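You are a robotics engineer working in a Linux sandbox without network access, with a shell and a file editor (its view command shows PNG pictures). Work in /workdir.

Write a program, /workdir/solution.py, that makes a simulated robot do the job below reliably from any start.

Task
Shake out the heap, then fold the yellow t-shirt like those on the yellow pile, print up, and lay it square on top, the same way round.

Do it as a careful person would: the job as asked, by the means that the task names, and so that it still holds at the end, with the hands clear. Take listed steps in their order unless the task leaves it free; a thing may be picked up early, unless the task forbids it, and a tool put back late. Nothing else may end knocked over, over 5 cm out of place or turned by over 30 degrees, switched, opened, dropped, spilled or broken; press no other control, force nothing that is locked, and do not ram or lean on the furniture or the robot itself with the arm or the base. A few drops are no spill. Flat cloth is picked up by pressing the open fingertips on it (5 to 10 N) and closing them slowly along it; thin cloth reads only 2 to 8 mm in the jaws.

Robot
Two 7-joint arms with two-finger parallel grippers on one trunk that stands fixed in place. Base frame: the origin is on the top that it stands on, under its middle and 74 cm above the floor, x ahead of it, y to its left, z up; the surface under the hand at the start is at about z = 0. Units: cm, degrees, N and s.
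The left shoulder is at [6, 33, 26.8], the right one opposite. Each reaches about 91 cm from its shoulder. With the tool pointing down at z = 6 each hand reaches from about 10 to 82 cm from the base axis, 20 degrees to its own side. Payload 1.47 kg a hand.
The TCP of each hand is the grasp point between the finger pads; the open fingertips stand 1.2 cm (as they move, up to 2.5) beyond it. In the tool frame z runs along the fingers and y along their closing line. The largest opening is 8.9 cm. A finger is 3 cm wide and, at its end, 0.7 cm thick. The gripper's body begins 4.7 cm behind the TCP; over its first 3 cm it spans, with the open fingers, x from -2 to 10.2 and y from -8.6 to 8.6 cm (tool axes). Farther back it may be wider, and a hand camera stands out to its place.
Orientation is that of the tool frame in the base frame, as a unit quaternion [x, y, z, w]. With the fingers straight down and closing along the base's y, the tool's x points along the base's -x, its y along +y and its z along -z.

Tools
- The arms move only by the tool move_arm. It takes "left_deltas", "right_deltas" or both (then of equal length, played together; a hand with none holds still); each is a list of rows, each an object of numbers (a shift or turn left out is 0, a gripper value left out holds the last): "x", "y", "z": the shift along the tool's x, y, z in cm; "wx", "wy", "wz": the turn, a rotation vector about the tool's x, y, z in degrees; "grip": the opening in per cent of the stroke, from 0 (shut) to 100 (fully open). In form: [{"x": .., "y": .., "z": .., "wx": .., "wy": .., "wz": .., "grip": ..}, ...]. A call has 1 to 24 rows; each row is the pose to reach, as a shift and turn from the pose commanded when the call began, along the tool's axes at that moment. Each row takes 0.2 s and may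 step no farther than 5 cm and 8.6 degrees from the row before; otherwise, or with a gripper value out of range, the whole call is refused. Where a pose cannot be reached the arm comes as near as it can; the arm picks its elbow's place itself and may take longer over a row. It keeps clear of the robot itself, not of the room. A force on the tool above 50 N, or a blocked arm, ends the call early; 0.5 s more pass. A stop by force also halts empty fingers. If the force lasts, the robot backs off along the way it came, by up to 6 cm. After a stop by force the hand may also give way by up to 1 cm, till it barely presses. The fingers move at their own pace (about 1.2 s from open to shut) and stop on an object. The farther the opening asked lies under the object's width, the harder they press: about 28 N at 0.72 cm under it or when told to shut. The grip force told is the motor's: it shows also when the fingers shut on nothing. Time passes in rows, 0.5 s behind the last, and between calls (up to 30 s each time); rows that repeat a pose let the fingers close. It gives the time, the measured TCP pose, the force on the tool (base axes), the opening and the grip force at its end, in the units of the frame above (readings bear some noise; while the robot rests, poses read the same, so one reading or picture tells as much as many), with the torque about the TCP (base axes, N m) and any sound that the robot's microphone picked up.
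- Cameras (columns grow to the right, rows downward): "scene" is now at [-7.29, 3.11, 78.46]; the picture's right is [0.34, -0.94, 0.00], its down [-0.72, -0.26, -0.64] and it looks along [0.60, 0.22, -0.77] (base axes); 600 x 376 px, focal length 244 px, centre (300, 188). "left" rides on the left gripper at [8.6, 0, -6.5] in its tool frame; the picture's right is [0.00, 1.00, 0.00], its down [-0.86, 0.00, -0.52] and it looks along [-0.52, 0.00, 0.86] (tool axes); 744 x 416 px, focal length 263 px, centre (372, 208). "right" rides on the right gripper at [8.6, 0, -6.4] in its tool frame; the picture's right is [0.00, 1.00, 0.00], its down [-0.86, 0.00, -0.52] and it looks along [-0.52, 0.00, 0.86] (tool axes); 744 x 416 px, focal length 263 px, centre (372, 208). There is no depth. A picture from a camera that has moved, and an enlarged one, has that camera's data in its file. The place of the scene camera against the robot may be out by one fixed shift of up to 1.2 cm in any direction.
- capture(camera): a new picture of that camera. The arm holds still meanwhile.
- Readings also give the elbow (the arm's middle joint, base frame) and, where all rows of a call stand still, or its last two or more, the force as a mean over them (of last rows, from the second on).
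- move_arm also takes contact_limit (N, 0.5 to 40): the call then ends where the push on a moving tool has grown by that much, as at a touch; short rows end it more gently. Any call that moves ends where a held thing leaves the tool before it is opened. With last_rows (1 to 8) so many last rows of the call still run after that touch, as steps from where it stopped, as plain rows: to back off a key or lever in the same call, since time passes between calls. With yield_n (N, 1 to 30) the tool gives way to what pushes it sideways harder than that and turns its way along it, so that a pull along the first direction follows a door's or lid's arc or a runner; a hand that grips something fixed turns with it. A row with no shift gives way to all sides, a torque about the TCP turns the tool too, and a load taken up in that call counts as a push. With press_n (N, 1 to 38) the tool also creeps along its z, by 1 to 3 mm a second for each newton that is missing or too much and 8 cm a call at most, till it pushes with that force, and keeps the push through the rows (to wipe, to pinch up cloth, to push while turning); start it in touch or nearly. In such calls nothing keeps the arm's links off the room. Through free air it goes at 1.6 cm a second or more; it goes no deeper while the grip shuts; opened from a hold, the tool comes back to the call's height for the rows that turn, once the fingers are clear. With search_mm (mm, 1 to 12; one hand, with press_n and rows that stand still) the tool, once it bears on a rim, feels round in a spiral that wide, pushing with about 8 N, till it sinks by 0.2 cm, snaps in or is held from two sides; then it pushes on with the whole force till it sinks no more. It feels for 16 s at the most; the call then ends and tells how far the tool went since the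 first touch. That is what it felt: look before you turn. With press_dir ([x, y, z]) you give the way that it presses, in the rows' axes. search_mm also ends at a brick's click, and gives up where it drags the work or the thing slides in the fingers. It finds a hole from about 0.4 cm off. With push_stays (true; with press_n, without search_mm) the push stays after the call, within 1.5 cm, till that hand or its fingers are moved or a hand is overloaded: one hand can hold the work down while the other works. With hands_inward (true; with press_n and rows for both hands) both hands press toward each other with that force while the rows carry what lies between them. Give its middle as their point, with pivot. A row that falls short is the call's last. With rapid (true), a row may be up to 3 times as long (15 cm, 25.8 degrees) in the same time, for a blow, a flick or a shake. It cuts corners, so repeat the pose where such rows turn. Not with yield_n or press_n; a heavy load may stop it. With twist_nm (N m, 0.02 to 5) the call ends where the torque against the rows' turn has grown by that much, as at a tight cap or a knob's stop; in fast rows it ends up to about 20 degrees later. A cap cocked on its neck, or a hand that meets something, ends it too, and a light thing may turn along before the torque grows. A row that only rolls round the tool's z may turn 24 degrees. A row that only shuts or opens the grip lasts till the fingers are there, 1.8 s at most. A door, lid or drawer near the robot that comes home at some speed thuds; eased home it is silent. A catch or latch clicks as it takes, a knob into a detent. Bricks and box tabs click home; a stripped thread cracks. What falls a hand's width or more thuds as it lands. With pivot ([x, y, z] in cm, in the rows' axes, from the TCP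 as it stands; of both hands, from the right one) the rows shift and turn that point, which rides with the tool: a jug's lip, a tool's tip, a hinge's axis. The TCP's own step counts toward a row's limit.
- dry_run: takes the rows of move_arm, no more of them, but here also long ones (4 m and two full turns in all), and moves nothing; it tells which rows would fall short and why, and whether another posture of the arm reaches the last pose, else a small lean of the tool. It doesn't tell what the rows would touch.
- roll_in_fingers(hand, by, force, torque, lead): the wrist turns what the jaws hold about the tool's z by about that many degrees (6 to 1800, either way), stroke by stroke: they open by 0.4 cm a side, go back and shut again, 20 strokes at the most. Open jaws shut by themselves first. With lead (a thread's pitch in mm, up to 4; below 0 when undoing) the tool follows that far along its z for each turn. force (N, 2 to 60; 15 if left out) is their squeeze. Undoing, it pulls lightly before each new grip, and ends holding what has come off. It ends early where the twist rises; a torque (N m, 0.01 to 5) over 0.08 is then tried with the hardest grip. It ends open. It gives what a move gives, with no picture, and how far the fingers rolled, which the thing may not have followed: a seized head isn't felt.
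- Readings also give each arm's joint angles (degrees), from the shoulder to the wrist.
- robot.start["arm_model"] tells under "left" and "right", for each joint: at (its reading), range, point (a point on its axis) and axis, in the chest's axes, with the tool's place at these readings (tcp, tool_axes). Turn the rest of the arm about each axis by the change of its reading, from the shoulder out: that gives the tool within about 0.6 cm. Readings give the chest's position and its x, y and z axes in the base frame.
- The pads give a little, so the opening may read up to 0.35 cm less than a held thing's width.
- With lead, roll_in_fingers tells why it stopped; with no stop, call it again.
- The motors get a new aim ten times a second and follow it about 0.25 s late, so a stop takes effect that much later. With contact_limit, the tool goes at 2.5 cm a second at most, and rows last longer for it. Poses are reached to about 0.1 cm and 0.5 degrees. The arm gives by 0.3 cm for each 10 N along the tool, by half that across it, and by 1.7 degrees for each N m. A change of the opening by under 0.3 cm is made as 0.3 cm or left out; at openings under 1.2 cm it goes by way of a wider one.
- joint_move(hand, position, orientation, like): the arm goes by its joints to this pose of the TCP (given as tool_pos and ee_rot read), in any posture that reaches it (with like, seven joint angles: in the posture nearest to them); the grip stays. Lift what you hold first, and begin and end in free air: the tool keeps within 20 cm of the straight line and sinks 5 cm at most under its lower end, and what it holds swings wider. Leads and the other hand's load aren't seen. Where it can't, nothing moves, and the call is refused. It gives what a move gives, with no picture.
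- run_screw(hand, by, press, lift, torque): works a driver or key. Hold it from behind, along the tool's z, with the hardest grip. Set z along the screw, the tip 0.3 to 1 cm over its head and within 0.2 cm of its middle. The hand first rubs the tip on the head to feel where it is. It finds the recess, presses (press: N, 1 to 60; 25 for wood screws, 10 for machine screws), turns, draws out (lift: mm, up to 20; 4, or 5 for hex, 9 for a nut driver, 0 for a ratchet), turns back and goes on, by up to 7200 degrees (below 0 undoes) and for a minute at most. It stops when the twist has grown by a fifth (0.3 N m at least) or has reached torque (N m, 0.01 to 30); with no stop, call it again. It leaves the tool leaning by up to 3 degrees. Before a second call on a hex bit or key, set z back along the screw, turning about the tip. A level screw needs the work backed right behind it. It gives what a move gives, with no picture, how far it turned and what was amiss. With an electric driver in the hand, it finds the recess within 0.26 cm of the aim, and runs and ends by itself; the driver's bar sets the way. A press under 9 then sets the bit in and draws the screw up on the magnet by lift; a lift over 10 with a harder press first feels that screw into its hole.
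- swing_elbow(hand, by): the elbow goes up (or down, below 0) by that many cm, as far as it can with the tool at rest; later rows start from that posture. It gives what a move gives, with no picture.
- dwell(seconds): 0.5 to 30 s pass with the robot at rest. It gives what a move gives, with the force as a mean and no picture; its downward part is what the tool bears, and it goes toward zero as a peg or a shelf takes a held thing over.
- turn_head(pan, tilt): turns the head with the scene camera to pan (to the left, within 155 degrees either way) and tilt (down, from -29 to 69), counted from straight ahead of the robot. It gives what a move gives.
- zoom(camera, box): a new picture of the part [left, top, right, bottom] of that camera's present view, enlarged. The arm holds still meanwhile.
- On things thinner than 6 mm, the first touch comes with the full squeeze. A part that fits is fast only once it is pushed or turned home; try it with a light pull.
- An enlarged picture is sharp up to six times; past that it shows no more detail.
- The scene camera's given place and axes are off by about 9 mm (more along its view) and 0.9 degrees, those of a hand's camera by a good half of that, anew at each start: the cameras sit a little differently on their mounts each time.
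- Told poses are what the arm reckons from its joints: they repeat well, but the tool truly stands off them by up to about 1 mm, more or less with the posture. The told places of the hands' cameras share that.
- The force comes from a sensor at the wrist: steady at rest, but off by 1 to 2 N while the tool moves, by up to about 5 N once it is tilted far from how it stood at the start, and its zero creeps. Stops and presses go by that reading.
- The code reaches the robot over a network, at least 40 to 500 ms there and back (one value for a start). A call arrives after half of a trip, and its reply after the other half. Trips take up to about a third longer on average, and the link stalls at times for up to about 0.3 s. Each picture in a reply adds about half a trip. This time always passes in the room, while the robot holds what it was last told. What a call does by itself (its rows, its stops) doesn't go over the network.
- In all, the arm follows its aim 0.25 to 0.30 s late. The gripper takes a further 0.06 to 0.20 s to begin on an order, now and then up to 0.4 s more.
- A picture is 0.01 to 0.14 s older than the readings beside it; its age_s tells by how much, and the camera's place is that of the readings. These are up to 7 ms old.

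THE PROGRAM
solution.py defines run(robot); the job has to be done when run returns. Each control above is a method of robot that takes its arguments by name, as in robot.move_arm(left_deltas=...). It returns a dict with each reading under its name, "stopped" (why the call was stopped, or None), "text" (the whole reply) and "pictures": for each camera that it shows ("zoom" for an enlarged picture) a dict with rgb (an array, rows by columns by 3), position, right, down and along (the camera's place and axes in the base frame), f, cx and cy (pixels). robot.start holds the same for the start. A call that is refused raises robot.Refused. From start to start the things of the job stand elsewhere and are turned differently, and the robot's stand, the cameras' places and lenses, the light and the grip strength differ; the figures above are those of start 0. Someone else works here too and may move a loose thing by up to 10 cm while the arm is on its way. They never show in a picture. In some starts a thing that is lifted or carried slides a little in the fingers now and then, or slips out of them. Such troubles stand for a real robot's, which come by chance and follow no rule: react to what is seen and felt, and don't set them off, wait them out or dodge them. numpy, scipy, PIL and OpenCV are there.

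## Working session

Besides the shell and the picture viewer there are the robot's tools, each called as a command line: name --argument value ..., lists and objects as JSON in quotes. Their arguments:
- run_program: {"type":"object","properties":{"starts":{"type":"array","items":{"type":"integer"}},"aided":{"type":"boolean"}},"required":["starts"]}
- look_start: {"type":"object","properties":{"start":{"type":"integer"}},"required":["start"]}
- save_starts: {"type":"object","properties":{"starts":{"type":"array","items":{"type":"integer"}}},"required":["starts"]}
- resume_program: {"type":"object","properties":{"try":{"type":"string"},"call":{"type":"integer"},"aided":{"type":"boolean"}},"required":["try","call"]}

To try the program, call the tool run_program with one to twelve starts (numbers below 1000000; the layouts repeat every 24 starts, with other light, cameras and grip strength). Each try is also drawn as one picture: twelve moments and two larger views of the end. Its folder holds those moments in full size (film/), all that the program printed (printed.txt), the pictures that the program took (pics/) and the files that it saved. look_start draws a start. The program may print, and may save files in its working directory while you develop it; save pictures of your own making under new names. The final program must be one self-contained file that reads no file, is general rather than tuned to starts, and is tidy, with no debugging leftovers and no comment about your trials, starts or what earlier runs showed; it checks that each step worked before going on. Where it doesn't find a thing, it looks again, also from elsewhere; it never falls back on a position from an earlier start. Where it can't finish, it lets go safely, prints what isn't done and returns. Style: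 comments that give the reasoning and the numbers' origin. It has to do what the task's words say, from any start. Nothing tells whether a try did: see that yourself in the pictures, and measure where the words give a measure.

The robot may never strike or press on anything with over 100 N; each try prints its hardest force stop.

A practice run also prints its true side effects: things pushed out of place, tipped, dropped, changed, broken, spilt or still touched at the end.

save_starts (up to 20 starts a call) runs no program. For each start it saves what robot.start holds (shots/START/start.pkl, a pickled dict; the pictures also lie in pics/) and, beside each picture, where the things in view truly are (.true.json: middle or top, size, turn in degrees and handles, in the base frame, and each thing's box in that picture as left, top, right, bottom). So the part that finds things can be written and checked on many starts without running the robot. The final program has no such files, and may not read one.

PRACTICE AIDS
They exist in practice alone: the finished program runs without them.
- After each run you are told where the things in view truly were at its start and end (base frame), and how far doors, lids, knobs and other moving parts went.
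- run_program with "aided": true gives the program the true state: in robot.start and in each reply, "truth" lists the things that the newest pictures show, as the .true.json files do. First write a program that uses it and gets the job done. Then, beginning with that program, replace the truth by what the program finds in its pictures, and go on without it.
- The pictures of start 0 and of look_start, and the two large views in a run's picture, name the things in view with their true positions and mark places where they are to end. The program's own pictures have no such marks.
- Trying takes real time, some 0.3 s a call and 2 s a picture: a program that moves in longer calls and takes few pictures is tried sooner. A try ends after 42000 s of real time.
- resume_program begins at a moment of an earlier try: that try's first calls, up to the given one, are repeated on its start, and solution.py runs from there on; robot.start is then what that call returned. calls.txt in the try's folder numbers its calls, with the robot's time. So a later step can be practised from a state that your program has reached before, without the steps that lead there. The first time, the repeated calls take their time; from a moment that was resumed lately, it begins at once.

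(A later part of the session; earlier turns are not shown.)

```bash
        place; these corrections are returned. A hand that comes up empty tries farther in."""
        arms = self.arms
        draws = {h: anchored * unit(path[-1, :2] - path[0, :2]) * opening * STROKE / 2 for h, path in paths.items()}
        starts = {hand: shifted(path[0], -draws[hand]) for hand, path in paths.items()}
        arms.travel({hand: raised(start, HOVER - TIP) for hand, start in starts.items()}, opening)
        shifts = {hand: self.correction(patch, hand, start[:2]) for hand, start in starts.items()}
        empty = list(paths)
        for deeper in (0.0, 1.0, 2.0):
            arms.pinch({h: shifted(starts[h], shifts[h] + deeper * patch.inward(starts[h][:2], 5.0)[0]) for h in empty},
                       floor, draws if anchored else None)
            empty = [hand for hand in empty if not arms.holds(hand)]
            if not empty:
                return shifts
            arms.let_go(empty, opening)
        raise Trouble("the cloth would not be pinched")

    def correction(self, patch, hand, point):
        shift, agreement = realign(patch, self.picture(hand), point)
        if agreement < 0.85 or abs(shift).max() > 4.2:
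            raise Trouble("the cloth is not where it was seen")
        return shift

    @staticmethod
    def rim_grip(patch, point):
        """Just inside the rim, closing across it: that takes the edge and little else."""
        point = patch.outline[np.argmin(norm(patch.outline - point))]
        inward = patch.inward(point, 3.5)[0]
        return point + 1.6 * inward, heading(inward)

    def shake(self, tops, times):
        beat = vec(-11, -11, 0, 0)
        self.arms.play({h: top + np.outer(np.tile(beat, times), vec(0, 0, 1, 0, 0, 0)) for h, top in tops.items()})

    # ---- opening the heap

    def trail_plan(self, patch, tip, hand):
        """A way to lift the shirt by one tip and draw it out toward that hand's own side."""
        point, closing = self.rim_grip(patch, tip)
        idle = standing(elbow_up(OTHER[hand], self.arms.rest_pose(OTHER[hand])))
        task = [(0, 0, 12), (0, 50, 58)], [(0, 30, TIP), (0, 46, TIP)]
        cloth = list(product((-9, 0, 9), (10, 20, 30, 40, 52))) + [(0, 0)]
        plans = []
        for clear, frame in self.layout.places(cloth, [task], -90 * SIDE[hand] + vec(-20, -10, 0, 10, 20), [hand]):
            points = np.r_[at_height([point, point], vec(TIP, 16)), frame.world([(0, 36, 66), (0, 52, 57), (0, 0, 12)])]
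            # The tool turns with the arm, as a twist does no harm to cloth hanging from one tip.
            turn = bearing(hand, points) - bearing(hand, point)
            plan = best_together({hand: ways_to_work(self.room, hand, points, closing + turn, 45), OTHER[hand]: idle})
            plans.append(Plan(plan.worth + merit(clear), plan.room, {hand: plan.paths[hand]}))
        return max(plans, key=lambda plan: plan.worth)

    def trail(self, paths):
        (hand, path), = paths.items()
        self.arms.follow({hand: path[1:3]}, 11, exact=8)
        self.shake({hand: path[2]}, 2)
        self.arms.follow({hand: path[3]}, 7, exact=8)
        self.arms.follow({hand: path[4]})
        self.arms.check_hold([hand])

    def far_tip(self, hand):
        """What hung lowest from this hand now lies farthest from it."""
        patch = self.look()
        return patch, patch.farthest(lambda p: norm(p - self.arms.pose(hand)[:2]))

    def shake_out(self, heap):
        """Hung from any point, a shirt's lowest point is one of its corners, and hung from that,
        the corner across from it. Ends with the shirt laid down from these two."""
        arms, first = self.arms, self.nearer_hand(heap.centre)
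        second = OTHER[first]
        if heap.area < 500:
            heap = self.look_down(first, heap.centre, 1.0, 34) or heap
        tips = sorted(heap.tips(), key=lambda tip: heap.inward(tip, 6.0)[1])[:3]
        plan = max((self.trail_plan(heap, tip, first) for tip in tips), key=lambda plan: min(plan.room, 1.5))
        need(plan.room)
        self.take(heap, plan.paths)
        self.trail(plan.paths)

        patch, tip = self.far_tip(first)
        plan = self.trail_plan(patch, tip, second)
        need(plan.room)
        arms.let_go([first])
        arms.park([first])
        self.take(patch, plan.paths)
        self.trail(plan.paths)

        patch, tip = self.far_tip(second)
        arms.raise_elbow(second)
        held = arms.pose(second)
        paths = self.spread_plan([self.rim_grip(patch, tip), (held[:2], held[3] - 90)], second)
        self.take(patch, {first: paths[first]})
        self.spread(paths, 2)

    @staticmethod
    def carry_works(grips, frame, sign, span, depth, slack):
        """Both hands' ways from their grips up to the shaking and down into a frame;
        sign tells on which side of the frame the first grip ends."""
        (a, _), (b, _) = grips
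        turn = wrap(heading(sign * frame.axes[0]) - heading(a - b))
        profile = lay_profile(depth)
        middle = ((a + b) / 2 + frame.world((0, profile[0, 0]))) / 2
        works = []
        for k, (point, closing) in zip((1, -1), grips):
            halfway = middle + k * along(heading(a - b) + turn / 2) * norm(a - b) / 2
            points = np.r_[at_height([point, point, halfway], vec(TIP, 14, 0.7 * profile[0, 1])),
                           frame.world(np.insert(profile, 0, k * sign * span / 2, 1))]
            works.append((points, closing + turn * np.r_[0, 0, 0.5, np.ones(len(profile))], slack))
        return works, turn

    def best_carry(self, candidates, holder=None):
        """candidates: (worth of the place, works, turn). Plans the likeliest few in full.
        holder is the hand that has the second grip already."""
        plans = []
        for place, works, turn in sorted(candidates, key=lambda c: abs(c[2]) / 60 - c[0])[:7]:
            if holder:
                holding = self.arms.pose(holder), self.arms.joints(holder)
                plan = best_together({OTHER[holder]: ways_to_work(self.room, OTHER[holder], *works[0]),
                                      holder: ways_to_work(self.room, holder, *works[1], holding=holding)})
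            else:
                plan = plan_pair(self.room, works)
            plans.append(plan._replace(worth=place + plan.worth - abs(turn) / 90))
        plan = max(plans, key=lambda plan: plan.worth, default=Plan(0, -9, None))
        need(plan.room)
        return plan.paths

    def spread_plan(self, grips, holder=None):
        span, depth = float(np.clip(norm(grips[0][0] - grips[1][0]) + 3, 30, 50)), 33.0
        lay = [np.insert(lay_profile(depth)[[1, -1]], 0, k * span / 2, 1) for k in (1, -1)]
        regrip = [[(k * 14, depth - 5, TIP), (k * span / 2, 0, TIP)] for k in (1, -1)]
        rim = subdivide(np.array([(0, 0), (span / 2 + 2, 0), (span / 2, 14), (14, depth), (0, depth)]), 2)
        candidates = []
        for clear, frame in self.layout.places(np.r_[rim, rim * (-1, 1)], [lay, regrip], (-45, -30, -15, 0, 15, 30, 45, 150, 165, 180, 195, 210)):
            for sign in (1, -1):
                works, turn = self.carry_works(grips, frame, sign, span, depth, 60)
                if abs(turn) < 150 and clear > -1:
                    # Drawn toward the robot, the far end lies where it is best seen and reached.
                    candidates.append((merit(clear) - abs(wrap(frame.angle)) / 180, works, turn))
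        return self.best_carry(candidates, holder)

    @staticmethod
    def top_grip(shirt, side):
        """The place on the upper edge, as near a shoulder as may be, that lies at the rim with
        no other part of the shirt on or under it; None if that edge is hidden."""
        options = []
        for x in np.arange(8, 23, 1.5):
            point = top_point(side * x)
            gap = abs(shirt.patch.outside(shirt.placed(point)))
            if gap < 2.5:
                options.append((abs(x - Style.grip_x) / 4 + max(gap - 1, 0) + 2 * shirt.doubled(point - (side, 2)), side * x))
        return top_point(min(options)[1]) if options else None

    def flat_plan(self, shirt, points):
        """Held by the shoulders, front and back hang straight and the sleeves fall into place."""
        grips = [self.rim_grip(shirt.patch, shirt.placed(point)) for point in points]
        span, middle = norm(points[0] - points[1]) - 1.2, np.mean(points, 0) - (0, 1.5)
        candidates = []
        for worth, frame in self.flat_places:
            works, turn = self.carry_works(grips, Frame(frame.world(middle), frame.angle + 180),
                                           1 if shirt.shows_print() else -1, span, middle[1], 15)
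            if abs(turn) < 150:
                candidates.append((worth, works, turn))
        return self.best_carry(candidates)

    def spread(self, paths, shakes):
        """Lifts the shirt by both grips, draws it taut, shakes it and lays it down."""
        arms = self.arms
        outward = {hand: unit(paths[hand][3, :2] - paths[OTHER[hand]][3, :2]) for hand in HANDS}
        planned = norm(paths[LEFT][3, :2] - paths[RIGHT][3, :2])
        span = min(norm(arms.pose(LEFT)[:2] - arms.pose(RIGHT)[:2]), planned)

        def at_span(index):
            return {hand: shifted(paths[hand][index], outward[hand] * (span - planned) / 2) for hand in HANDS}

        arms.follow({hand: np.r_[paths[hand][1:3], [top]] for hand, top in at_span(3).items()}, 9)
        # The cloth gives about 1 cm a newton, and a pinch holds at least 5 N.
        while True:
            arms.check_hold(HANDS)
            pull = -np.mean([arms.reading(hand, "force")[:2] @ outward[hand] for hand in HANDS])
            if pull > 1.0 or span > planned + 6:
                break
            span += 2.5 if planned > 35 else 1.5
            arms.follow(at_span(3))
        span -= np.clip(pull - 0.8, 0, 2.5) * planned / 60
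        if shakes:
            self.shake(at_span(3), shakes)
        arms.follow(at_span(4), 7)
        arms.follow(at_span(slice(5, None)))
        arms.check_hold(HANDS)
        arms.let_go(HANDS)
        arms.park()

    def ready(self, shirt):
        body, sleeves = shirt.strays()
        return (body < 2.5 and sleeves < 3.5 and not shirt.shows_print()
                and all(plan_pair(self.room, fold).room > TOO_TIGHT for fold in all_folds(shirt)))

    def lay_flat(self):
        """Looks and regrips until the shirt lies open, print down, where it can be folded."""
        tries = None  # lay-downs since the last shaking out
        for _ in range(14):
            try:
                patch = self.look()
                if tries is not None:
                    shirt = Shirt(patch)
                    if self.ready(shirt):
                        return shirt
                    tries += 1
                    points = [self.top_grip(shirt, side) for side in (1, -1)]
                    if tries <= 4 and shirt.misfit < Style.misfit and all(point is not None for point in points):
                        paths = self.flat_plan(shirt, points)
                        self.take(patch, paths)
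                        self.spread(paths, Style.final_shakes)
                        continue
                    if tries <= 2 and shirt.misfit < Style.misfit:
                        paths = self.spread_plan([self.rim_grip(patch, shirt.world(shirt.corner(HEM_CORNER * (k, 1)))) for k in (1, -1)])
                        self.take(patch, paths)
                        self.spread(paths, 2)
                        continue
                tries = None
                self.shake_out(patch)
                tries = 0
            except Trouble as trouble:
                self.recover(trouble)
        raise Trouble("the shirt would not lie flat")

    def recover(self, trouble):
        """Sets down whatever is held in the table's middle, and clears the view."""
        print("trying again:", trouble)
        arms = self.arms
        high = [hand for hand in HANDS if arms.holds(hand) and arms.pose(hand)[2] > 16]
        if high:
            arms.travel({hand: pose(hand, vec(30, 12 * SIDE[hand]), 10) for hand in high})
        low = [hand for hand in HANDS if arms.pose(hand)[2] < 16]
        if low:
            arms.let_go(low)
        arms.park()

    # ---- folding

    def fold_over(self, patch, works, opening):
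        plan = plan_pair(self.room, works)
        need(plan.room)
        shifts = self.take(patch, plan.paths, opening, Style.anchored)
        self.arms.follow({hand: shifted(path[1:], shifts[hand]) for hand, path in plan.paths.items()}, 3.0)
        self.arms.check_hold(HANDS)
        self.arms.let_go(HANDS, opening)
        self.arms.park()
        return self.look()

    def fold(self, shirt):
        corners = {k: [shirt.corner(point * (k, 1)) for point in (HEM_CORNER, SLEEVE_TIP)] for k in (1, -1)}
        patch = shirt.patch
        for k in (1, -1):
            patch = self.fold_over(patch, side_fold(shirt, *corners[k], k * Style.width / 2), Style.opening)
        x, y = shirt.local(patch.outline).T
        sides = [[np.median(x[band & (k * x > 5)]) for k in (-1, 1)] for band in ((y > 2.5) & (y < 8), (y > 31) & (y < 38))]
        hem, neck = np.median(y[(y < 8) & (abs(x) < 6)]), np.percentile(y[(y > 35) & (abs(x) < 8)], 90)
        return self.fold_over(patch, half_fold(shirt, *sides, hem, neck), Style.half_opening)

    # ---- stacking

    def stack_plan(self, packet, length, turn_over=False):
        """The hand, its way up from the packet's collar end, and its way down onto the pile."""
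        pile, hand = self.pile, self.nearer_hand(self.pile.origin)
        if Style.carry_fold_end:
            pile, packet = (Frame(frame.origin, frame.angle + 180) for frame in (pile, packet))
        half_jaw = Style.carry_opening * STROKE / 2
        bite = 2 * half_jaw - 0.6
        depth = length - bite
        carry = PILE_TOP + TIP + depth + 4
        grip = length / 2 - (bite if Style.carry_anchored else bite - half_jaw)
        lift = packet.world([(0, grip, TIP), (0, grip - 0.2 * depth, TIP + 0.5 * depth),
                             (0, grip - 0.6 * depth, TIP + 0.95 * depth), (0, grip - 0.8 * depth, carry)])
        end = length / 2 - bite + 0.5
        back, top = end - depth - Style.overhang, PILE_TOP + TIP
        lay = pile.world([(0, back - 2, carry), (0, back, top + depth), (0, back + 0.5 * depth, top + 0.7 * depth),
                          (0, end - 2.5, top + 3), (0, end, top + 0.5)])

        def best(points, yaws, leans):
            """For each yaw the worth, the room and the path with the best of the leans."""
            paths = np.array([[np.c_[points, np.tile(pose(hand, points.mean(0), 0, yaw, lean)[3:], (len(points), 1))]
                               for lean in options] for yaw, options in zip(yaws, leans)])
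            paths[..., 1:, :] = within_reach(hand, paths[..., 1:, :])
            fine = subdivide(paths, 2)
            rooms = self.room.clearance(hand, fine, joints_along(hand, fine)).min(-1)
            worths = merit(rooms) - (norm(np.array(leans)) / 14) ** 2
            return [(w.max(), r[w.argmax()], p[w.argmax()]) for w, r, p in zip(worths, rooms, paths)]

        turns = np.array([0, 10, -10, 20, -20, 30, -30] * 2)
        yaws = np.repeat((90, -90), 7) + turns
        ups = best(lift, packet.angle + yaws, [np.outer((0, 10, -10, 20, -20), along(packet.angle + yaw)) for yaw in yaws])
        downs = best(lay, pile.angle + yaws + 180 * turn_over, [np.outer((0, -6, 6, -12, -20), along(bearing(hand, lay[-1])))] * 14)
        return max(((min(up[0], down[0]) - abs(turn) / 15, min(up[1], down[1]), hand, up[2], down[2])
                    for up, down, turn in zip(ups, downs, turns)), key=lambda plan: plan[0])

    def stack(self, packet, turn_over=False):
        arms = self.arms
        _, tight, hand, up, down = self.stack_plan(packet, packet.length, turn_over)
        load = [(k * 5, d, 4.5) for k in (1, -1) for d in (8, 16)]
        need(tight)
        shift = self.take(packet.patch, {hand: up}, Style.carry_opening, Style.carry_anchored, 0.6)[hand]
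        arms.follow({hand: shifted(up[1:], shift)}, 3.5)
        arms.check_hold([hand])
        self.peek("lifted")
        arms.travel({hand: down[0]}, load=load)
        arms.check_hold([hand])
        self.peek("over")
        arms.follow({hand: down[1:]}, 2.5)
        self.peek("laid")
        arms.let_go([hand], Style.carry_opening)

    def peek(self, tag):
        pass


Style.misfit = 1.9
E
python3 - <<'E'
s=open('/workdir/src/y_log.py').read()
s=s.replace("p = self.pose(h); e = arm_balls(h, p)[-2]","p = self.pose(h); e = links(h, elbow_up(h, p))[0][3]")
s=s.replace("'el', self.reading(h, 'elbow') - e, 'j', np.round(self.reading(h, 'joint angles')).astype(int)]","'el', int(norm(self.reading(h, 'elbow') - e)), 'c', float(self.room.clearance(h, p, self.joints(h))), 'j', np.round(self.reading(h, 'joint angles')).astype(int)]")
s=s[:s.index('_need = Job.need')]+'''_need = need
def need(c):
    if c < 2: log('   need', float(c))
    T.needs.append(round(float(c), 1)); _need(c)
T.needs = []
_realign = realign
def realign(patch, picture, point):
    r = _realign(patch, picture, point); log('   realign', point, r[0], round(float(r[1]), 3)); return r
def peek(self, tag):
    old, T.tag = T.tag, tag
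    try:
        h = RIGHT; p = self.arms.pose(h)
        self.picture(h)
        pic = self.scene(float(np.clip(np.round(heading(p[:2]) / 20) * 20, -150, 150)) if tag != 'lifted' else 0, 58)
        c = project(pic, p[:3] - (0, 0, 0 if tag == 'laid' else 10))
        box = np.clip(np.r_[c - (110, 70), c + (110, 70)], 0, (600, 376, 600, 376)).astype(int)
        if box[2] - box[0] > 30 and box[3] - box[1] > 30: self.arms.call('zoom', camera='scene', box=box.tolist())
    finally: T.tag = old
Job.peek = peek
'''
open('/workdir/src/y_log.py','w').write(s)
E
cat > src/z11.py <<'E'
for n in ('survey', 'look', 'take', 'shake_out', 'trail', 'spread', 'fold_over', 'stack', 'recover', 'look_down', 'lay_flat'): traced(Job, n)
for n in ('flat_plan', 'spread_plan'): traced(Job, n, lambda r: [r[LEFT][[0, -1]], r[RIGHT][[0, -1]]])
traced(Job, 'measure_packet', lambda p: [p.origin, float(p.angle), p.width, p.length, round(p.fill, 3)])
_ready = Job.ready
def ready(self, shirt):
    r = _ready(self, shirt)
    log('   SHIRT', shirt.origin, float(shirt.angle), 'misfit', round(float(shirt.misfit), 2), 'strays', np.array(shirt.strays()), 'print', shirt.shows_print(), 'grips', *[self.top_grip(shirt, k) for k in (1, -1)], 'ready', r)
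    return r
Job.ready = ready
_recover = Job.recover
def recover(self, trouble):
    T.fails = getattr(T, 'fails', 0) + 1; log('   RECOVER', trouble)
    if T.fails > 3: raise RuntimeError('too many troubles')
    _recover(self, trouble)
Job.recover = recover
_look = Job.look
def look(self):
    r = _look(self)
    if self.arms.last['clock'] > 200 and T.tag.startswith('lay_flat') and not _ready(self, Shirt(r)): raise RuntimeError('too long')
    return r
Job.look = look
_follow = Arms.follow
def follow(self, paths, *a, **k):
    _follow(self, paths, *a, **k)
    if T.tag == 'spread' and len(a) and a[0] == 7: T.job.scene(0, 58)
    if T.tag == 'fold_over' and len(a) and a[0] == 3.0:
        for h in HANDS: T.job.picture(h)
Arms.follow = follow
VARIANTS = {  # layout: settings
    0:  dict(),
    5:  dict(grip_x=9.5, anchored=False, carry_opening=45),
    13: dict(opening=28, bite=2.1, carry_opening=85, final_shakes=0),
    17: dict(grip_x=9.5, opening=28, bite=2.1, roll=35.0, carry_fold_end=True),
    18: dict(roll=35.0, half_from_neck=True, final_shakes=2),
    22: dict(opening=28, bite=2.1, anchored=False, carry_fold_end=True, carry_opening=45),
    1:  dict(grip_x=9.5, anchored=False, roll=35.0, carry_anchored=True),
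    3:  dict(anchored=False, carry_anchored=True, carry_opening=85, final_shakes=0),
    4:  dict(grip_x=9.5, opening=28, bite=2.1, half_from_neck=True, carry_opening=45, final_shakes=2),
    8:  dict(opening=28, bite=2.1, anchored=False, roll=35.0, carry_fold_end=True),
    12: dict(anchored=False, half_from_neck=True, carry_fold_end=True),
    15: dict(grip_x=11, opening=35, bite=2.6, anchored=False),
}
def run(robot):
    s = layout_of(robot)
    for k, v in VARIANTS.get(s, {}).items(): setattr(Style, k, v)
    log('layout', s, VARIANTS.get(s)); T.job = job = Job(robot); log('room', job.room.angle, job.room.low, job.room.high)
    try:
        job.arms.park(); job.survey(); log('pile truth', T.truth.get('folded yellow t-shirt'))
        log('places', [(round(float(w), 1), int(f.angle), f.world((0, 21)).round().tolist()) for w, f in job.flat_places])
        job.arms.park()
        shirt = job.lay_flat(); log('FLAT', shirt.origin, float(shirt.angle)); print('flat at call', T.n)
        T.tag = 'folded'; patch = job.fold(shirt); print('folded at call', T.n)
        near = job.look_down(RIGHT, patch.centre, 1.5, 38)
        middle, sides, angle, fill = near.box(); q = int(np.round((shirt.angle + 180 * Style.half_from_neck - angle) / 90))
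        packet = Frame(middle, angle + 90 * q); packet.length, packet.width, packet.patch = sides[q % 2], sides[1 - q % 2], near
        log('PACKET', middle, float(packet.angle), packet.width, packet.length, round(fill, 3), shirt_truth()); print('packet', packet.width.round(1), packet.length.round(1), round(fill, 2))
        packet.length = min(packet.length, 25)
        job.stack(packet, not Style.half_from_neck)
        T.tag = 'end'; job.look_down(RIGHT, job.pile.origin, 6, 38); job.peek('final'); log('END', shirt_truth()); print('done')
    except Exception as e:
        log(traceback.format_exc()); print('failed:', repr(e)[:100])
        try: T.tag = 'fail'; job.scene(0, 58)
        except Exception: pass
    log('NEEDS', min(T.needs), sorted(T.needs)[:6])
E
python3 - <<'E'
s=open('/workdir/work/mock.py').read()
s=s.replace("PINK={","PILES.update({0:(34.1,-38.3,1),1:(-31.4,-39.1,-59),12:(-23.5,-36.6,-37),13:(19,-55.4,-10),15:(-27.7,-41.2,-76),17:(14.4,-61.2,-14),18:(26.1,-59.9,3),22:(32.2,-58.7,-24),3:(-26.8,-44.1,-26),4:(-18.6,-39.1,-44),5:(32.6,-60.4,16),8:(-19.8,-39.2,-30)})\nPINK={")
s=s.replace("        s.w={h:8.9","        s.q={h:np.array(d[h+'_joint angles'])*M.JOINT_SENSE[h] for h in s.p}; s.room=M.find_room(list(d['pictures'].values())); s.worst=(99,''); s.fz={h:0 for h in s.p}; s.swings=0\n        s.w={h:8.9")
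s=s.replace(".round(1).tolist(),\n                      h+'_gripper_width'",".round(1).tolist()[:2]+[s.fz[h]],\n                      h+'_gripper_width'")
s=s.replace("h+'_elbow':[0,0,0],h+'_joint angles':[0]*7","h+'_elbow':M.links(h,s.q[h])[0][3].tolist(),h+'_joint angles':(s.q[h]*M.JOINT_SENSE[h]).round(1).tolist()")
s=s.replace("                s.p[h],s.R[h]=p,R\n","""                P0,P1=M.pose_of(h,s.p[h],s.R[h]),M.pose_of(h,p,R); P1[3]=P0[3]+M.wrap(P1[3]-P0[3]); s.q[h]=M.joints_along(h,P0+np.array([[.33],[.67],[1]])*(P1-P0),s.q[h])[-1]
                s.worst=min(s.worst,(round(float(s.room.clearance(h,P1,s.q[h])),1),f'{h} {M.T.tag} {M.T.n+1}')); s.fz[h]=7 if press_n else 0
                s.p[h],s.R[h]=p,R
""")
s=s.replace("    def swing_elbow(s,hand,by): s.clock+=1; return s.reply()","""    def swing_elbow(s,hand,by):
        P=M.pose_of(hand,s.p[hand],s.R[hand]); q=s.q[hand]
        for _ in range(150):
            c=M.approach(hand,q+2*np.r_[np.eye(7)[[0,2]],-np.eye(7)[[0,2]]],np.tile(P,(4,1)),3); c=c[((c>M.JOINT_RANGE[0]+3)&(c<M.JOINT_RANGE[1]-3)).all(1)]
            if not len(c): break
            z=M.links(hand,c)[0][:,3,2]
            if z.max()<M.links(hand,q)[0][3,2]+1e-3: break
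            q=c[z.argmax()]
        s.q[hand]=q; s.clock+=1.5; s.swings+=1; return s.reply()""")
i,j=s.index("            if s.stage==2: s.set"),s.index("        if len(rel)==1 and s.stage>=7")
s=s[:i]+"""            TEE=[tuple(p) for p in np.r_[M.HALF_PATTERN,M.HALF_PATTERN[::-1]*(-1,1)]]
            if s.stage==2:
                A,B=M.HEM_CORNER*(k,1),M.SLEEVE_TIP*(-k,1); f=M.Frame((A+B)/2,hd(B-A)+90); L=f.local(M.PATTERN.points); L[:,1]=abs(L[:,1]); L[:,0]*=s.rng.choice([-1,1])
                im=np.zeros((400,400),np.uint8); im[tuple(np.round(L*4+200).astype(int).T)]=1; im=cv2.morphologyEx(im,cv2.MORPH_CLOSE,np.ones((3,3),np.uint8))
                c=max(cv2.findContours(im,0,1)[0],key=len)[::3,0,::-1]; up=s.rng.random()<0.5
                s.set(o,a,(c-200)/4,L[np.argmin(np.linalg.norm(M.PATTERN.points-M.PRINT_MIDDLE,axis=1))] if up else None); s.stage=3
            elif s.stage==4: s.set(o+38.5*al(a)+s.rng.normal(0,0.7,2),a+180,TEE,None,[(15,0),(-15,0),(22,31),(-22,31)],(0,40))
            if s.stage==5: s.set(s.o,s.a,[(9.3,0),(9.3,41.5)]+TEE[5:],None)
            if s.stage==6: s.set(s.o,s.a,[(9.3,0),(9.3,42.5),(-9.3,42.5),(-9.3,0)],None)
            if s.stage==7:
                y=0 if M.Style.half_from_neck else 21.5
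                s.set(s.o,s.a,[(9.3,y-.5),(9.3,y+21.5),(-9.3,y+21.5),(-9.3,y-.5)],(0,y+14),z=1.5)
"""+s[j:]
s=s.replace("""        needs=[l.split()[1] for l in open('log.txt') if l.startswith('   need')]
        print('   clock',round(m.clock),'cpu',round(time.time()-t,1),'needs',*needs)""","""        print('   clock',round(m.clock),'cpu',round(time.time()-t),'swings',m.swings,'worst',m.worst)""")
open('/workdir/work/mock.py','w').write(s)
E
work/build.sh src/y_log.py src/z11.py; OMP_NUM_THREADS=1 python3 work/mock.py 0 8; cut -c1-230 /tmp/mock/8/log.txt | grep -v "pic \|realign" | head -70
```

```text
--- 0
flat at call 78
folded at call 118
packet 18.8 22.3 1.0
done
   clock 179 cpu 14 swings 4 worst (0.9, 'left fold_over-take 79')
--- 8
flat at call 80
failed: Trouble('there is no room for the arms there')
   clock 149 cpu 13 swings 8 worst (0.8, 'left fold_over-take 109')
layout 8 {'opening': 28, 'bite': 2.1, 'anchored': False, 'roll': 35.0, 'carry_fold_end': True}
room -44.5 [-25.0, -57.0] [55.0, 63.0]
[1 t=2.6 r=0] move {'rapid': True} L 10 [29.0, 33.0, 32.0, 0.0, 0.0, -0.0] w 4.0 F [-0.0, -0.0, 0] el 1 c 7.8 j [4, -50, -2, 141, -2, 89, 2] R 10 [28.6, -29.0, 32.0, 10.0, 0.0, 0.0] w 4.0 F [0.0, 0.0, 0] el 1 c 7.5 j [13, -50, -2,
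>> survey
[4 t=4.2 r=0] turn {'pan': -115, 'tilt': 58} 
[6 t=5.7 r=0] turn {'pan': -55, 'tilt': 58} 
[8 t=7.1 r=0] turn {'pan': 0, 'tilt': 58} 
>> measure_packet
>> look_down
[10 t=9.7 r=1] move {'rapid': True} R 9 [-25.4, -37.1, 34.8, 160.0, 0.0, 0.0] w 4.0 F [0.0, 0.0, 0] el 28 c 4.4 j [86, -77, 42, 120, 49, 121, -32] 
[11 t=11.2 r=1] swin {'hand': 'right', 'by': 30} R 0 [-25.4, -37.1, 34.8, 160.0, 0.0, 0.0] w 4.0 F [0.0, 0.0, 0] el 7 c 0.0 j [172, -32, 11, 126, 6, 86, 21] 
<< measure_packet [-19.8, -39.2] -30.0 19.2 21.2 1.0 cpu 0.3
pile truth None
places [(-16.3, -180, [36.0, 10.0]), (-15.8, -165, [36.0, 6.0]), (-14.4, -150, [37.0, 4.0]), (-14.2, -135, [37.0, 4.0]), (-15.7, -120, [36.0, 8.0]), (-18.2, -105, [36.0, 11.0]), (-28.1, -90, [37.0, 13.0]), (-19.4, -75, [38.0, 9.0]
   need 0.8
[13 t=13.9 r=8] move {'rapid': True} R 10 [3.7, -18.2, 42.0, 85.0, 2.4, -14.8] w 4.0 F [0.0, 0.0, 0] el 13 c 2.8 j [138, -50, -18, 119, -7, 122, 40] 
[14 t=15.4 r=8] swin {'hand': 'right', 'by': 30} R 0 [3.7, -18.2, 42.0, 85.0, 2.4, -14.8] w 4.0 F [0.0, 0.0, 0] el 0 c 4.0 j [99, -45, 0, 120, 0, 120, 14] 
[15 t=17.0 r=8] move {'rapid': True} R 5 [28.6, -29.0, 32.0, 10.0, -0.1, -0.0] w 4.0 F [0.0, 0.0, 0] el 22 c 2.3 j [64, -62, -29, 139, -26, 99, 35] 
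[16 t=18.5 r=8] swin {'hand': 'right', 'by': 30} R 0 [28.6, -29.0, 32.0, 10.0, -0.1, -0.0] w 4.0 F [0.0, 0.0, 0] el 0 c 7.6 j [10, -50, 0, 141, 0, 89, 0] 
>> lay_flat
>> look
>> shake_out
>> look_down
[19 t=20.0 r=8] move {'rapid': True} L 4 [51.4, 9.8, 27.8, -20.0, 0.0, -0.0] w 4.0 F [-0.0, -0.0, 0] el 0 c 7.7 j [14, 6, 13, 101, -2, 72, 8] 
>> take
[21 t=21.4 r=9] move {'rapid': True} L 3 [46.0, 21.0, 12.0, 4.1, 0.0, -0.0] w 4.0 F [-0.0, -0.0, 0] el 0 c 7.9 j [9, 0, 8, 137, 0, 44, 21] 
[23 t=22.7 r=9] move  L 3 [46.0, 21.0, 3.3, 4.2, 0.0, -0.0] w 4.0 F [-0.0, -0.0, 0] el 0 c 7.7 j [9, 12, 7, 140, -3, 28, 23] 
[24 t=25.1 r=9] move {'press_n': 7} L 3 [46.0, 21.0, 2.7, 4.2, 0.0, -0.0] w 4.0 F [-0.0, -0.0, 7] el 0 c 5.7 j [9, 12, 7, 140, -3, 28, 23] 
[25 t=27.1 r=9] move {'press_n': 7} L 1 [46.0, 21.0, 2.7, 4.2, 0.0, -0.0] w 0.4 F [-0.0, -0.0, 7] el 0 c 7.8 j [9, 13, 7, 140, -3, 27, 23] 
>> trail
[26 t=29.1 r=9] move {'rapid': True} L 7 [30.7, 4.7, 66.0, -28.0, 19.7, -22.6] w 0.4 F [-0.0, -0.0, 0] el 3 c 4.3 j [21, -18, 16, 69, 11, 99, 14] 
[27 t=31.3 r=9] move {'rapid': True} L 8 [30.7, 4.7, 66.0, -28.0, 19.7, -22.6] w 0.4 F [-0.0, -0.0, 0] el 3 c 4.3 j [21, -18, 16, 69, 11, 99, 14] 
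[28 t=32.5 r=9] move {'rapid': True} L 3 [25.2, -10.4, 57.0, -45.3, 8.1, -18.3] w 0.4 F [0.0, -0.0, 0] el 0 c 4.1 j [28, -4, 35, 68, 3, 94, 19] 
[29 t=36.3 r=9] move  L 16 [43.0, 38.5, 12.0, 29.3, 0.0, 0.0] w 0.4 F [-0.0, -0.0, 0] el 0 c 7.8 j [-7, -8, -2, 146, 0, 43, 21] 
>> look
[32 t=38.5 r=9] move  L 7 [43.0, 38.5, 21.0, 29.3, 0.0, 0.0] w 4.0 F [-0.0, -0.0, 0] el 0 c 7.7 j [-7, -17, -2, 138, -1, 60, 21] 
[33 t=39.5 r=9] move {'rapid': True} L 2 [29.0, 33.0, 32.0, 0.0, 0.0, 0.0] w 4.0 F [-0.0, -0.0, 0] el 0 c 7.8 j [2, -50, -1, 141, -1, 89, 1] 
>> take
[34 t=41.1 r=9] move {'rapid': True} R 5 [25.8, -1.1, 12.0, -75.4, -2.5, 9.7] w 4.0 F [0.0, 0.0, 0] el 10 c 7.8 j [-4, -23, 60, 149, 41, 44, 100] 
[35 t=42.6 r=9] swin {'hand': 'right', 'by': 30} R 0 [25.8, -1.1, 12.0, -75.4, -2.5, 9.7] w 4.0 F [0.0, 0.0, 0] el 0 c 7.9 j [53, -12, 3, 151, 14, 35, 120] 
[37 t=43.9 r=9] move  R 3 [26.0, -0.8, 3.3, -75.4, -2.5, 9.7] w 4.0 F [0.0, 0.0, 0] el 0 c 7.7 j [54, 4, 3, 153, 24, 18, 111] 
[38 t=46.3 r=9] move {'press_n': 7} R 3 [26.0, -0.8, 2.7, -75.4, -2.5, 9.7] w 4.0 F [0.0, 0.0, 7] el 0 c 5.8 j [54, 4, 3, 153, 24, 18, 111] 
[39 t=48.3 r=9] move {'press_n': 7} R 1 [26.0, -0.8, 2.7, -75.4, -2.5, 9.7] w 0.4 F [0.0, 0.0, 7] el 0 c 7.9 j [54, 6, 4, 153, 25, 16, 110] 
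>> trail
[40 t=50.3 r=9] move {'rapid': True} R 7 [44.7, 11.0, 66.0, -84.9, 28.9, 43.7] w 0.4 F [-0.0, 0.0, 0] el 0 c 4.5 j [48, 0, -3, 70, 10, 58, 130] 
[41 t=52.5 r=9] move {'rapid': True} R 8 [44.8, 11.0, 66.0, -84.9, 28.8, 43.8] w 0.4 F [-0.0, 0.0, 0] el 0 c 4.6 j [48, 0, -3, 70, 10, 58, 130] 
[42 t=53.7 r=9] move {'rapid': True} R 3 [47.5, 26.7, 57.0, -78.4, 26.6, 50.8] w 0.4 F [-0.0, 0.0, 0] el 0 c 3.2 j [53, 20, 1, 64, 11, 40, 128] 
[43 t=57.5 r=9] move  R 16 [38.5, -24.5, 12.0, -118.9, 4.8, 8.8] w 0.4 F [-0.0, 0.0, 0] el 2 c 4.4 j [25, -21, -15, 159, 4, 35, 126] 
>> look
>> spread_plan
<< spread_plan [[44.1, 12.3, 2.6, -176.4, 0.0, 0.0], [13.5, 15.4, 3.4, -137.8, -5.8, 13.8]] [[38.5, -24.5, 12.0, -118.9, 4.8, 8.8], [33.5, -19.4, 3.4, -95.3, -0.9, -10.0]] cpu 0.6
>> take
[46 t=60.1 r=10] move {'rapid': True} L 9 [44.1, 12.3, 12.0, -176.3, 0.0, 0.0] w 4.0 F [-0.0, -0.0, 0] el 0 c 7.8 j [46, 2, -18, 134, 1, 44, -148] 
[48 t=61.4 r=10] move  L 3 [44.1, 12.0, 3.3, -176.3, 0.0, 0.0] w 4.0 F [-0.0, -0.0, 0] el 2 c 6.2 j [45, 15, -16, 136, 8, 30, -153] 
[49 t=63.8 r=10] move {'press_n': 7} L 3 [44.1, 12.0, 2.7, -176.3, 0.0, 0.0] w 4.0 F [-0.0, -0.0, 7] el 2 c 5.6 j [45, 15, -16, 136, 8, 30, -153] 
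[50 t=65.8 r=10] move {'press_n': 7} L 1 [44.1, 12.0, 2.7, -176.3, 0.0, 0.0] w 0.4 F [-0.0, -0.0, 7] el 2 c 6.1 j [45, 16, -16, 136, 8, 29, -154] 
>> spread
[51 t=67.6 r=10] move {'rapid': True} L 6 [28.5, 22.2, 48.6, -137.8, 0.0, 0.0] w 0.4 F [0.0, -0.0, 0] el 3 c 7.9 j [39, -35, -7, 104, -4, 111, -106] R 6 [47.0, -9.7, 48.6, -95.3, 8.0, -5.3] w 0.4 F [-0.0, 0.0, 0] el 0 c 4.8 j [30,
[52 t=68.4 r=10] move  L 1 [27.9, 23.3, 48.6, -137.8, 0.0, 0.0] w 0.4 F [0.1, -0.1, 0] el 3 c 7.9 j [38, -36, -7, 105, -5, 111, -107] R 1 [47.6, -10.8, 48.6, -95.4, 8.0, -5.3] w 0.4 F [-0.1, 0.1, 0] el 0 c 4.8 j [30, 3, 3, 72, -9,
[53 t=69.2 r=10] move  L 1 [27.3, 24.4, 48.6, -137.7, 0.0, 0.0] w 0.4 F [1.1, -1.8, 0] el 4 c 7.9 j [38, -38, -8, 106, -5, 112, -108] R 1 [48.3, -11.9, 48.6, -95.3, 8.0, -5.3] w 0.4 F [-1.1, 1.8, 0] el 0 c 4.9 j [29, 3, 3, 72, -9,
[54 t=71.4 r=10] move {'rapid': True} L 8 [27.5, 24.0, 48.6, -137.8, 0.0, 0.0] w 0.4 F [0.7, -1.2, 0] el 4 c 7.9 j [38, -37, -7, 105, -5, 112, -107] R 8 [48.1, -11.5, 48.6, -95.4, 7.9, -5.4] w 0.4 F [-0.7, 1.2, 0] el 0 c 4.8 j [29
[55 t=72.8 r=10] move {'rapid': True} L 4 [44.4, 33.8, 38.6, -137.7, 0.0, 0.0] w 0.4 F [0.7, -1.2, 0] el 5 c 7.8 j [37, -21, -30, 108, -10, 90, -129] R 4 [64.9, -1.8, 38.6, -95.3, 21.1, 2.0] w 0.4 F [-0.7, 1.2, 0] el 0 c 1.9 j [29
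[57 t=76.0 r=10] move  L 12 [13.3, 15.8, 3.4, -137.8, -5.8, 13.8] w 0.4 F [0.7, -1.2, 0] el 1 c 1.9 j [58, -20, 11, 172, 6, 42, -74] R 12 [33.7, -19.8, 3.4, -95.4, -1.0, -10.0] w 0.4 F [-0.7, 1.2, 0] el 0 c 7.0 j [27, -2, 2, 157, 
[58 t=78.0 r=10] move  L 7 [13.2, 15.8, 12.4, -137.8, -5.8, 13.8] w 4.0 F [0.0, -0.0, 0] el 2 c 3.9 j [59, -39, 9, 166, 5, 67, -75] R 7 [33.8, -19.8, 12.4, -95.4, -1.0, -10.0] w 4.0 F [-0.0, 0.0, 0] el 0 c 7.8 j [28, -18, 2, 153, 
[59 t=80.0 r=10] move {'rapid': True} L 7 [29.0, 33.0, 32.0, 0.0, 0.0, 0.1] w 4.0 F [-0.0, -0.0, 0] el 0 c 7.8 j [0, -50, 0, 141, 0, 89, 0] R 7 [28.6, -29.0, 32.0, 10.0, -0.0, 0.0] w 4.0 F [0.0, 0.0, 0] el 15 c 5.3 j [49, -56, -22
[60 t=81.5 r=10] swin {'hand': 'right', 'by': 30} R 0 [28.6, -29.0, 32.0, 10.0, -0.0, 0.0] w 4.0 F [0.0, 0.0, 0] el 0 c 7.5 j [10, -50, 0, 141, 0, 89, 0] 
>> look
   SHIRT [21.9, -19.0] 69.9 misfit 0.2 strays [19.299999237060547, 3.299999952316284] print True grips [12.5, 40.3] [-12.5, 40.3] ready False
>> flat_plan
   need 1.6
```

```bash
cd /workdir; wc -l src/*.py; cat work/build.sh work/all.sh
```

```text
  265 src/a_geo.py
   65 src/b_see.py
  212 src/b_see2.py
  254 src/c_arm.py
  516 src/d_job.py
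   73 src/y_log.py
   93 src/z10.py
   64 src/z11.py
 1542 total
#!/bin/bash
# usage: build.sh [extra files...]
cd /workdir; cat src/a_geo.py src/b_see.py src/b_see2.py src/c_arm.py src/d_job.py "$@" > solution.py; python3 -m py_compile solution.py
#!/bin/bash
cd /workdir; export OMP_NUM_THREADS=1
python3 work/mock.py $(seq 0 11) > /tmp/m1.txt 2>&1 &  python3 work/mock.py $(seq 12 23) > /tmp/m2.txt 2>&1; wait
cat /tmp/m1.txt /tmp/m2.txt | grep -v "at call" | cut -c1-160 | tr '\n' '|' | sed 's/---/\n/g'
```

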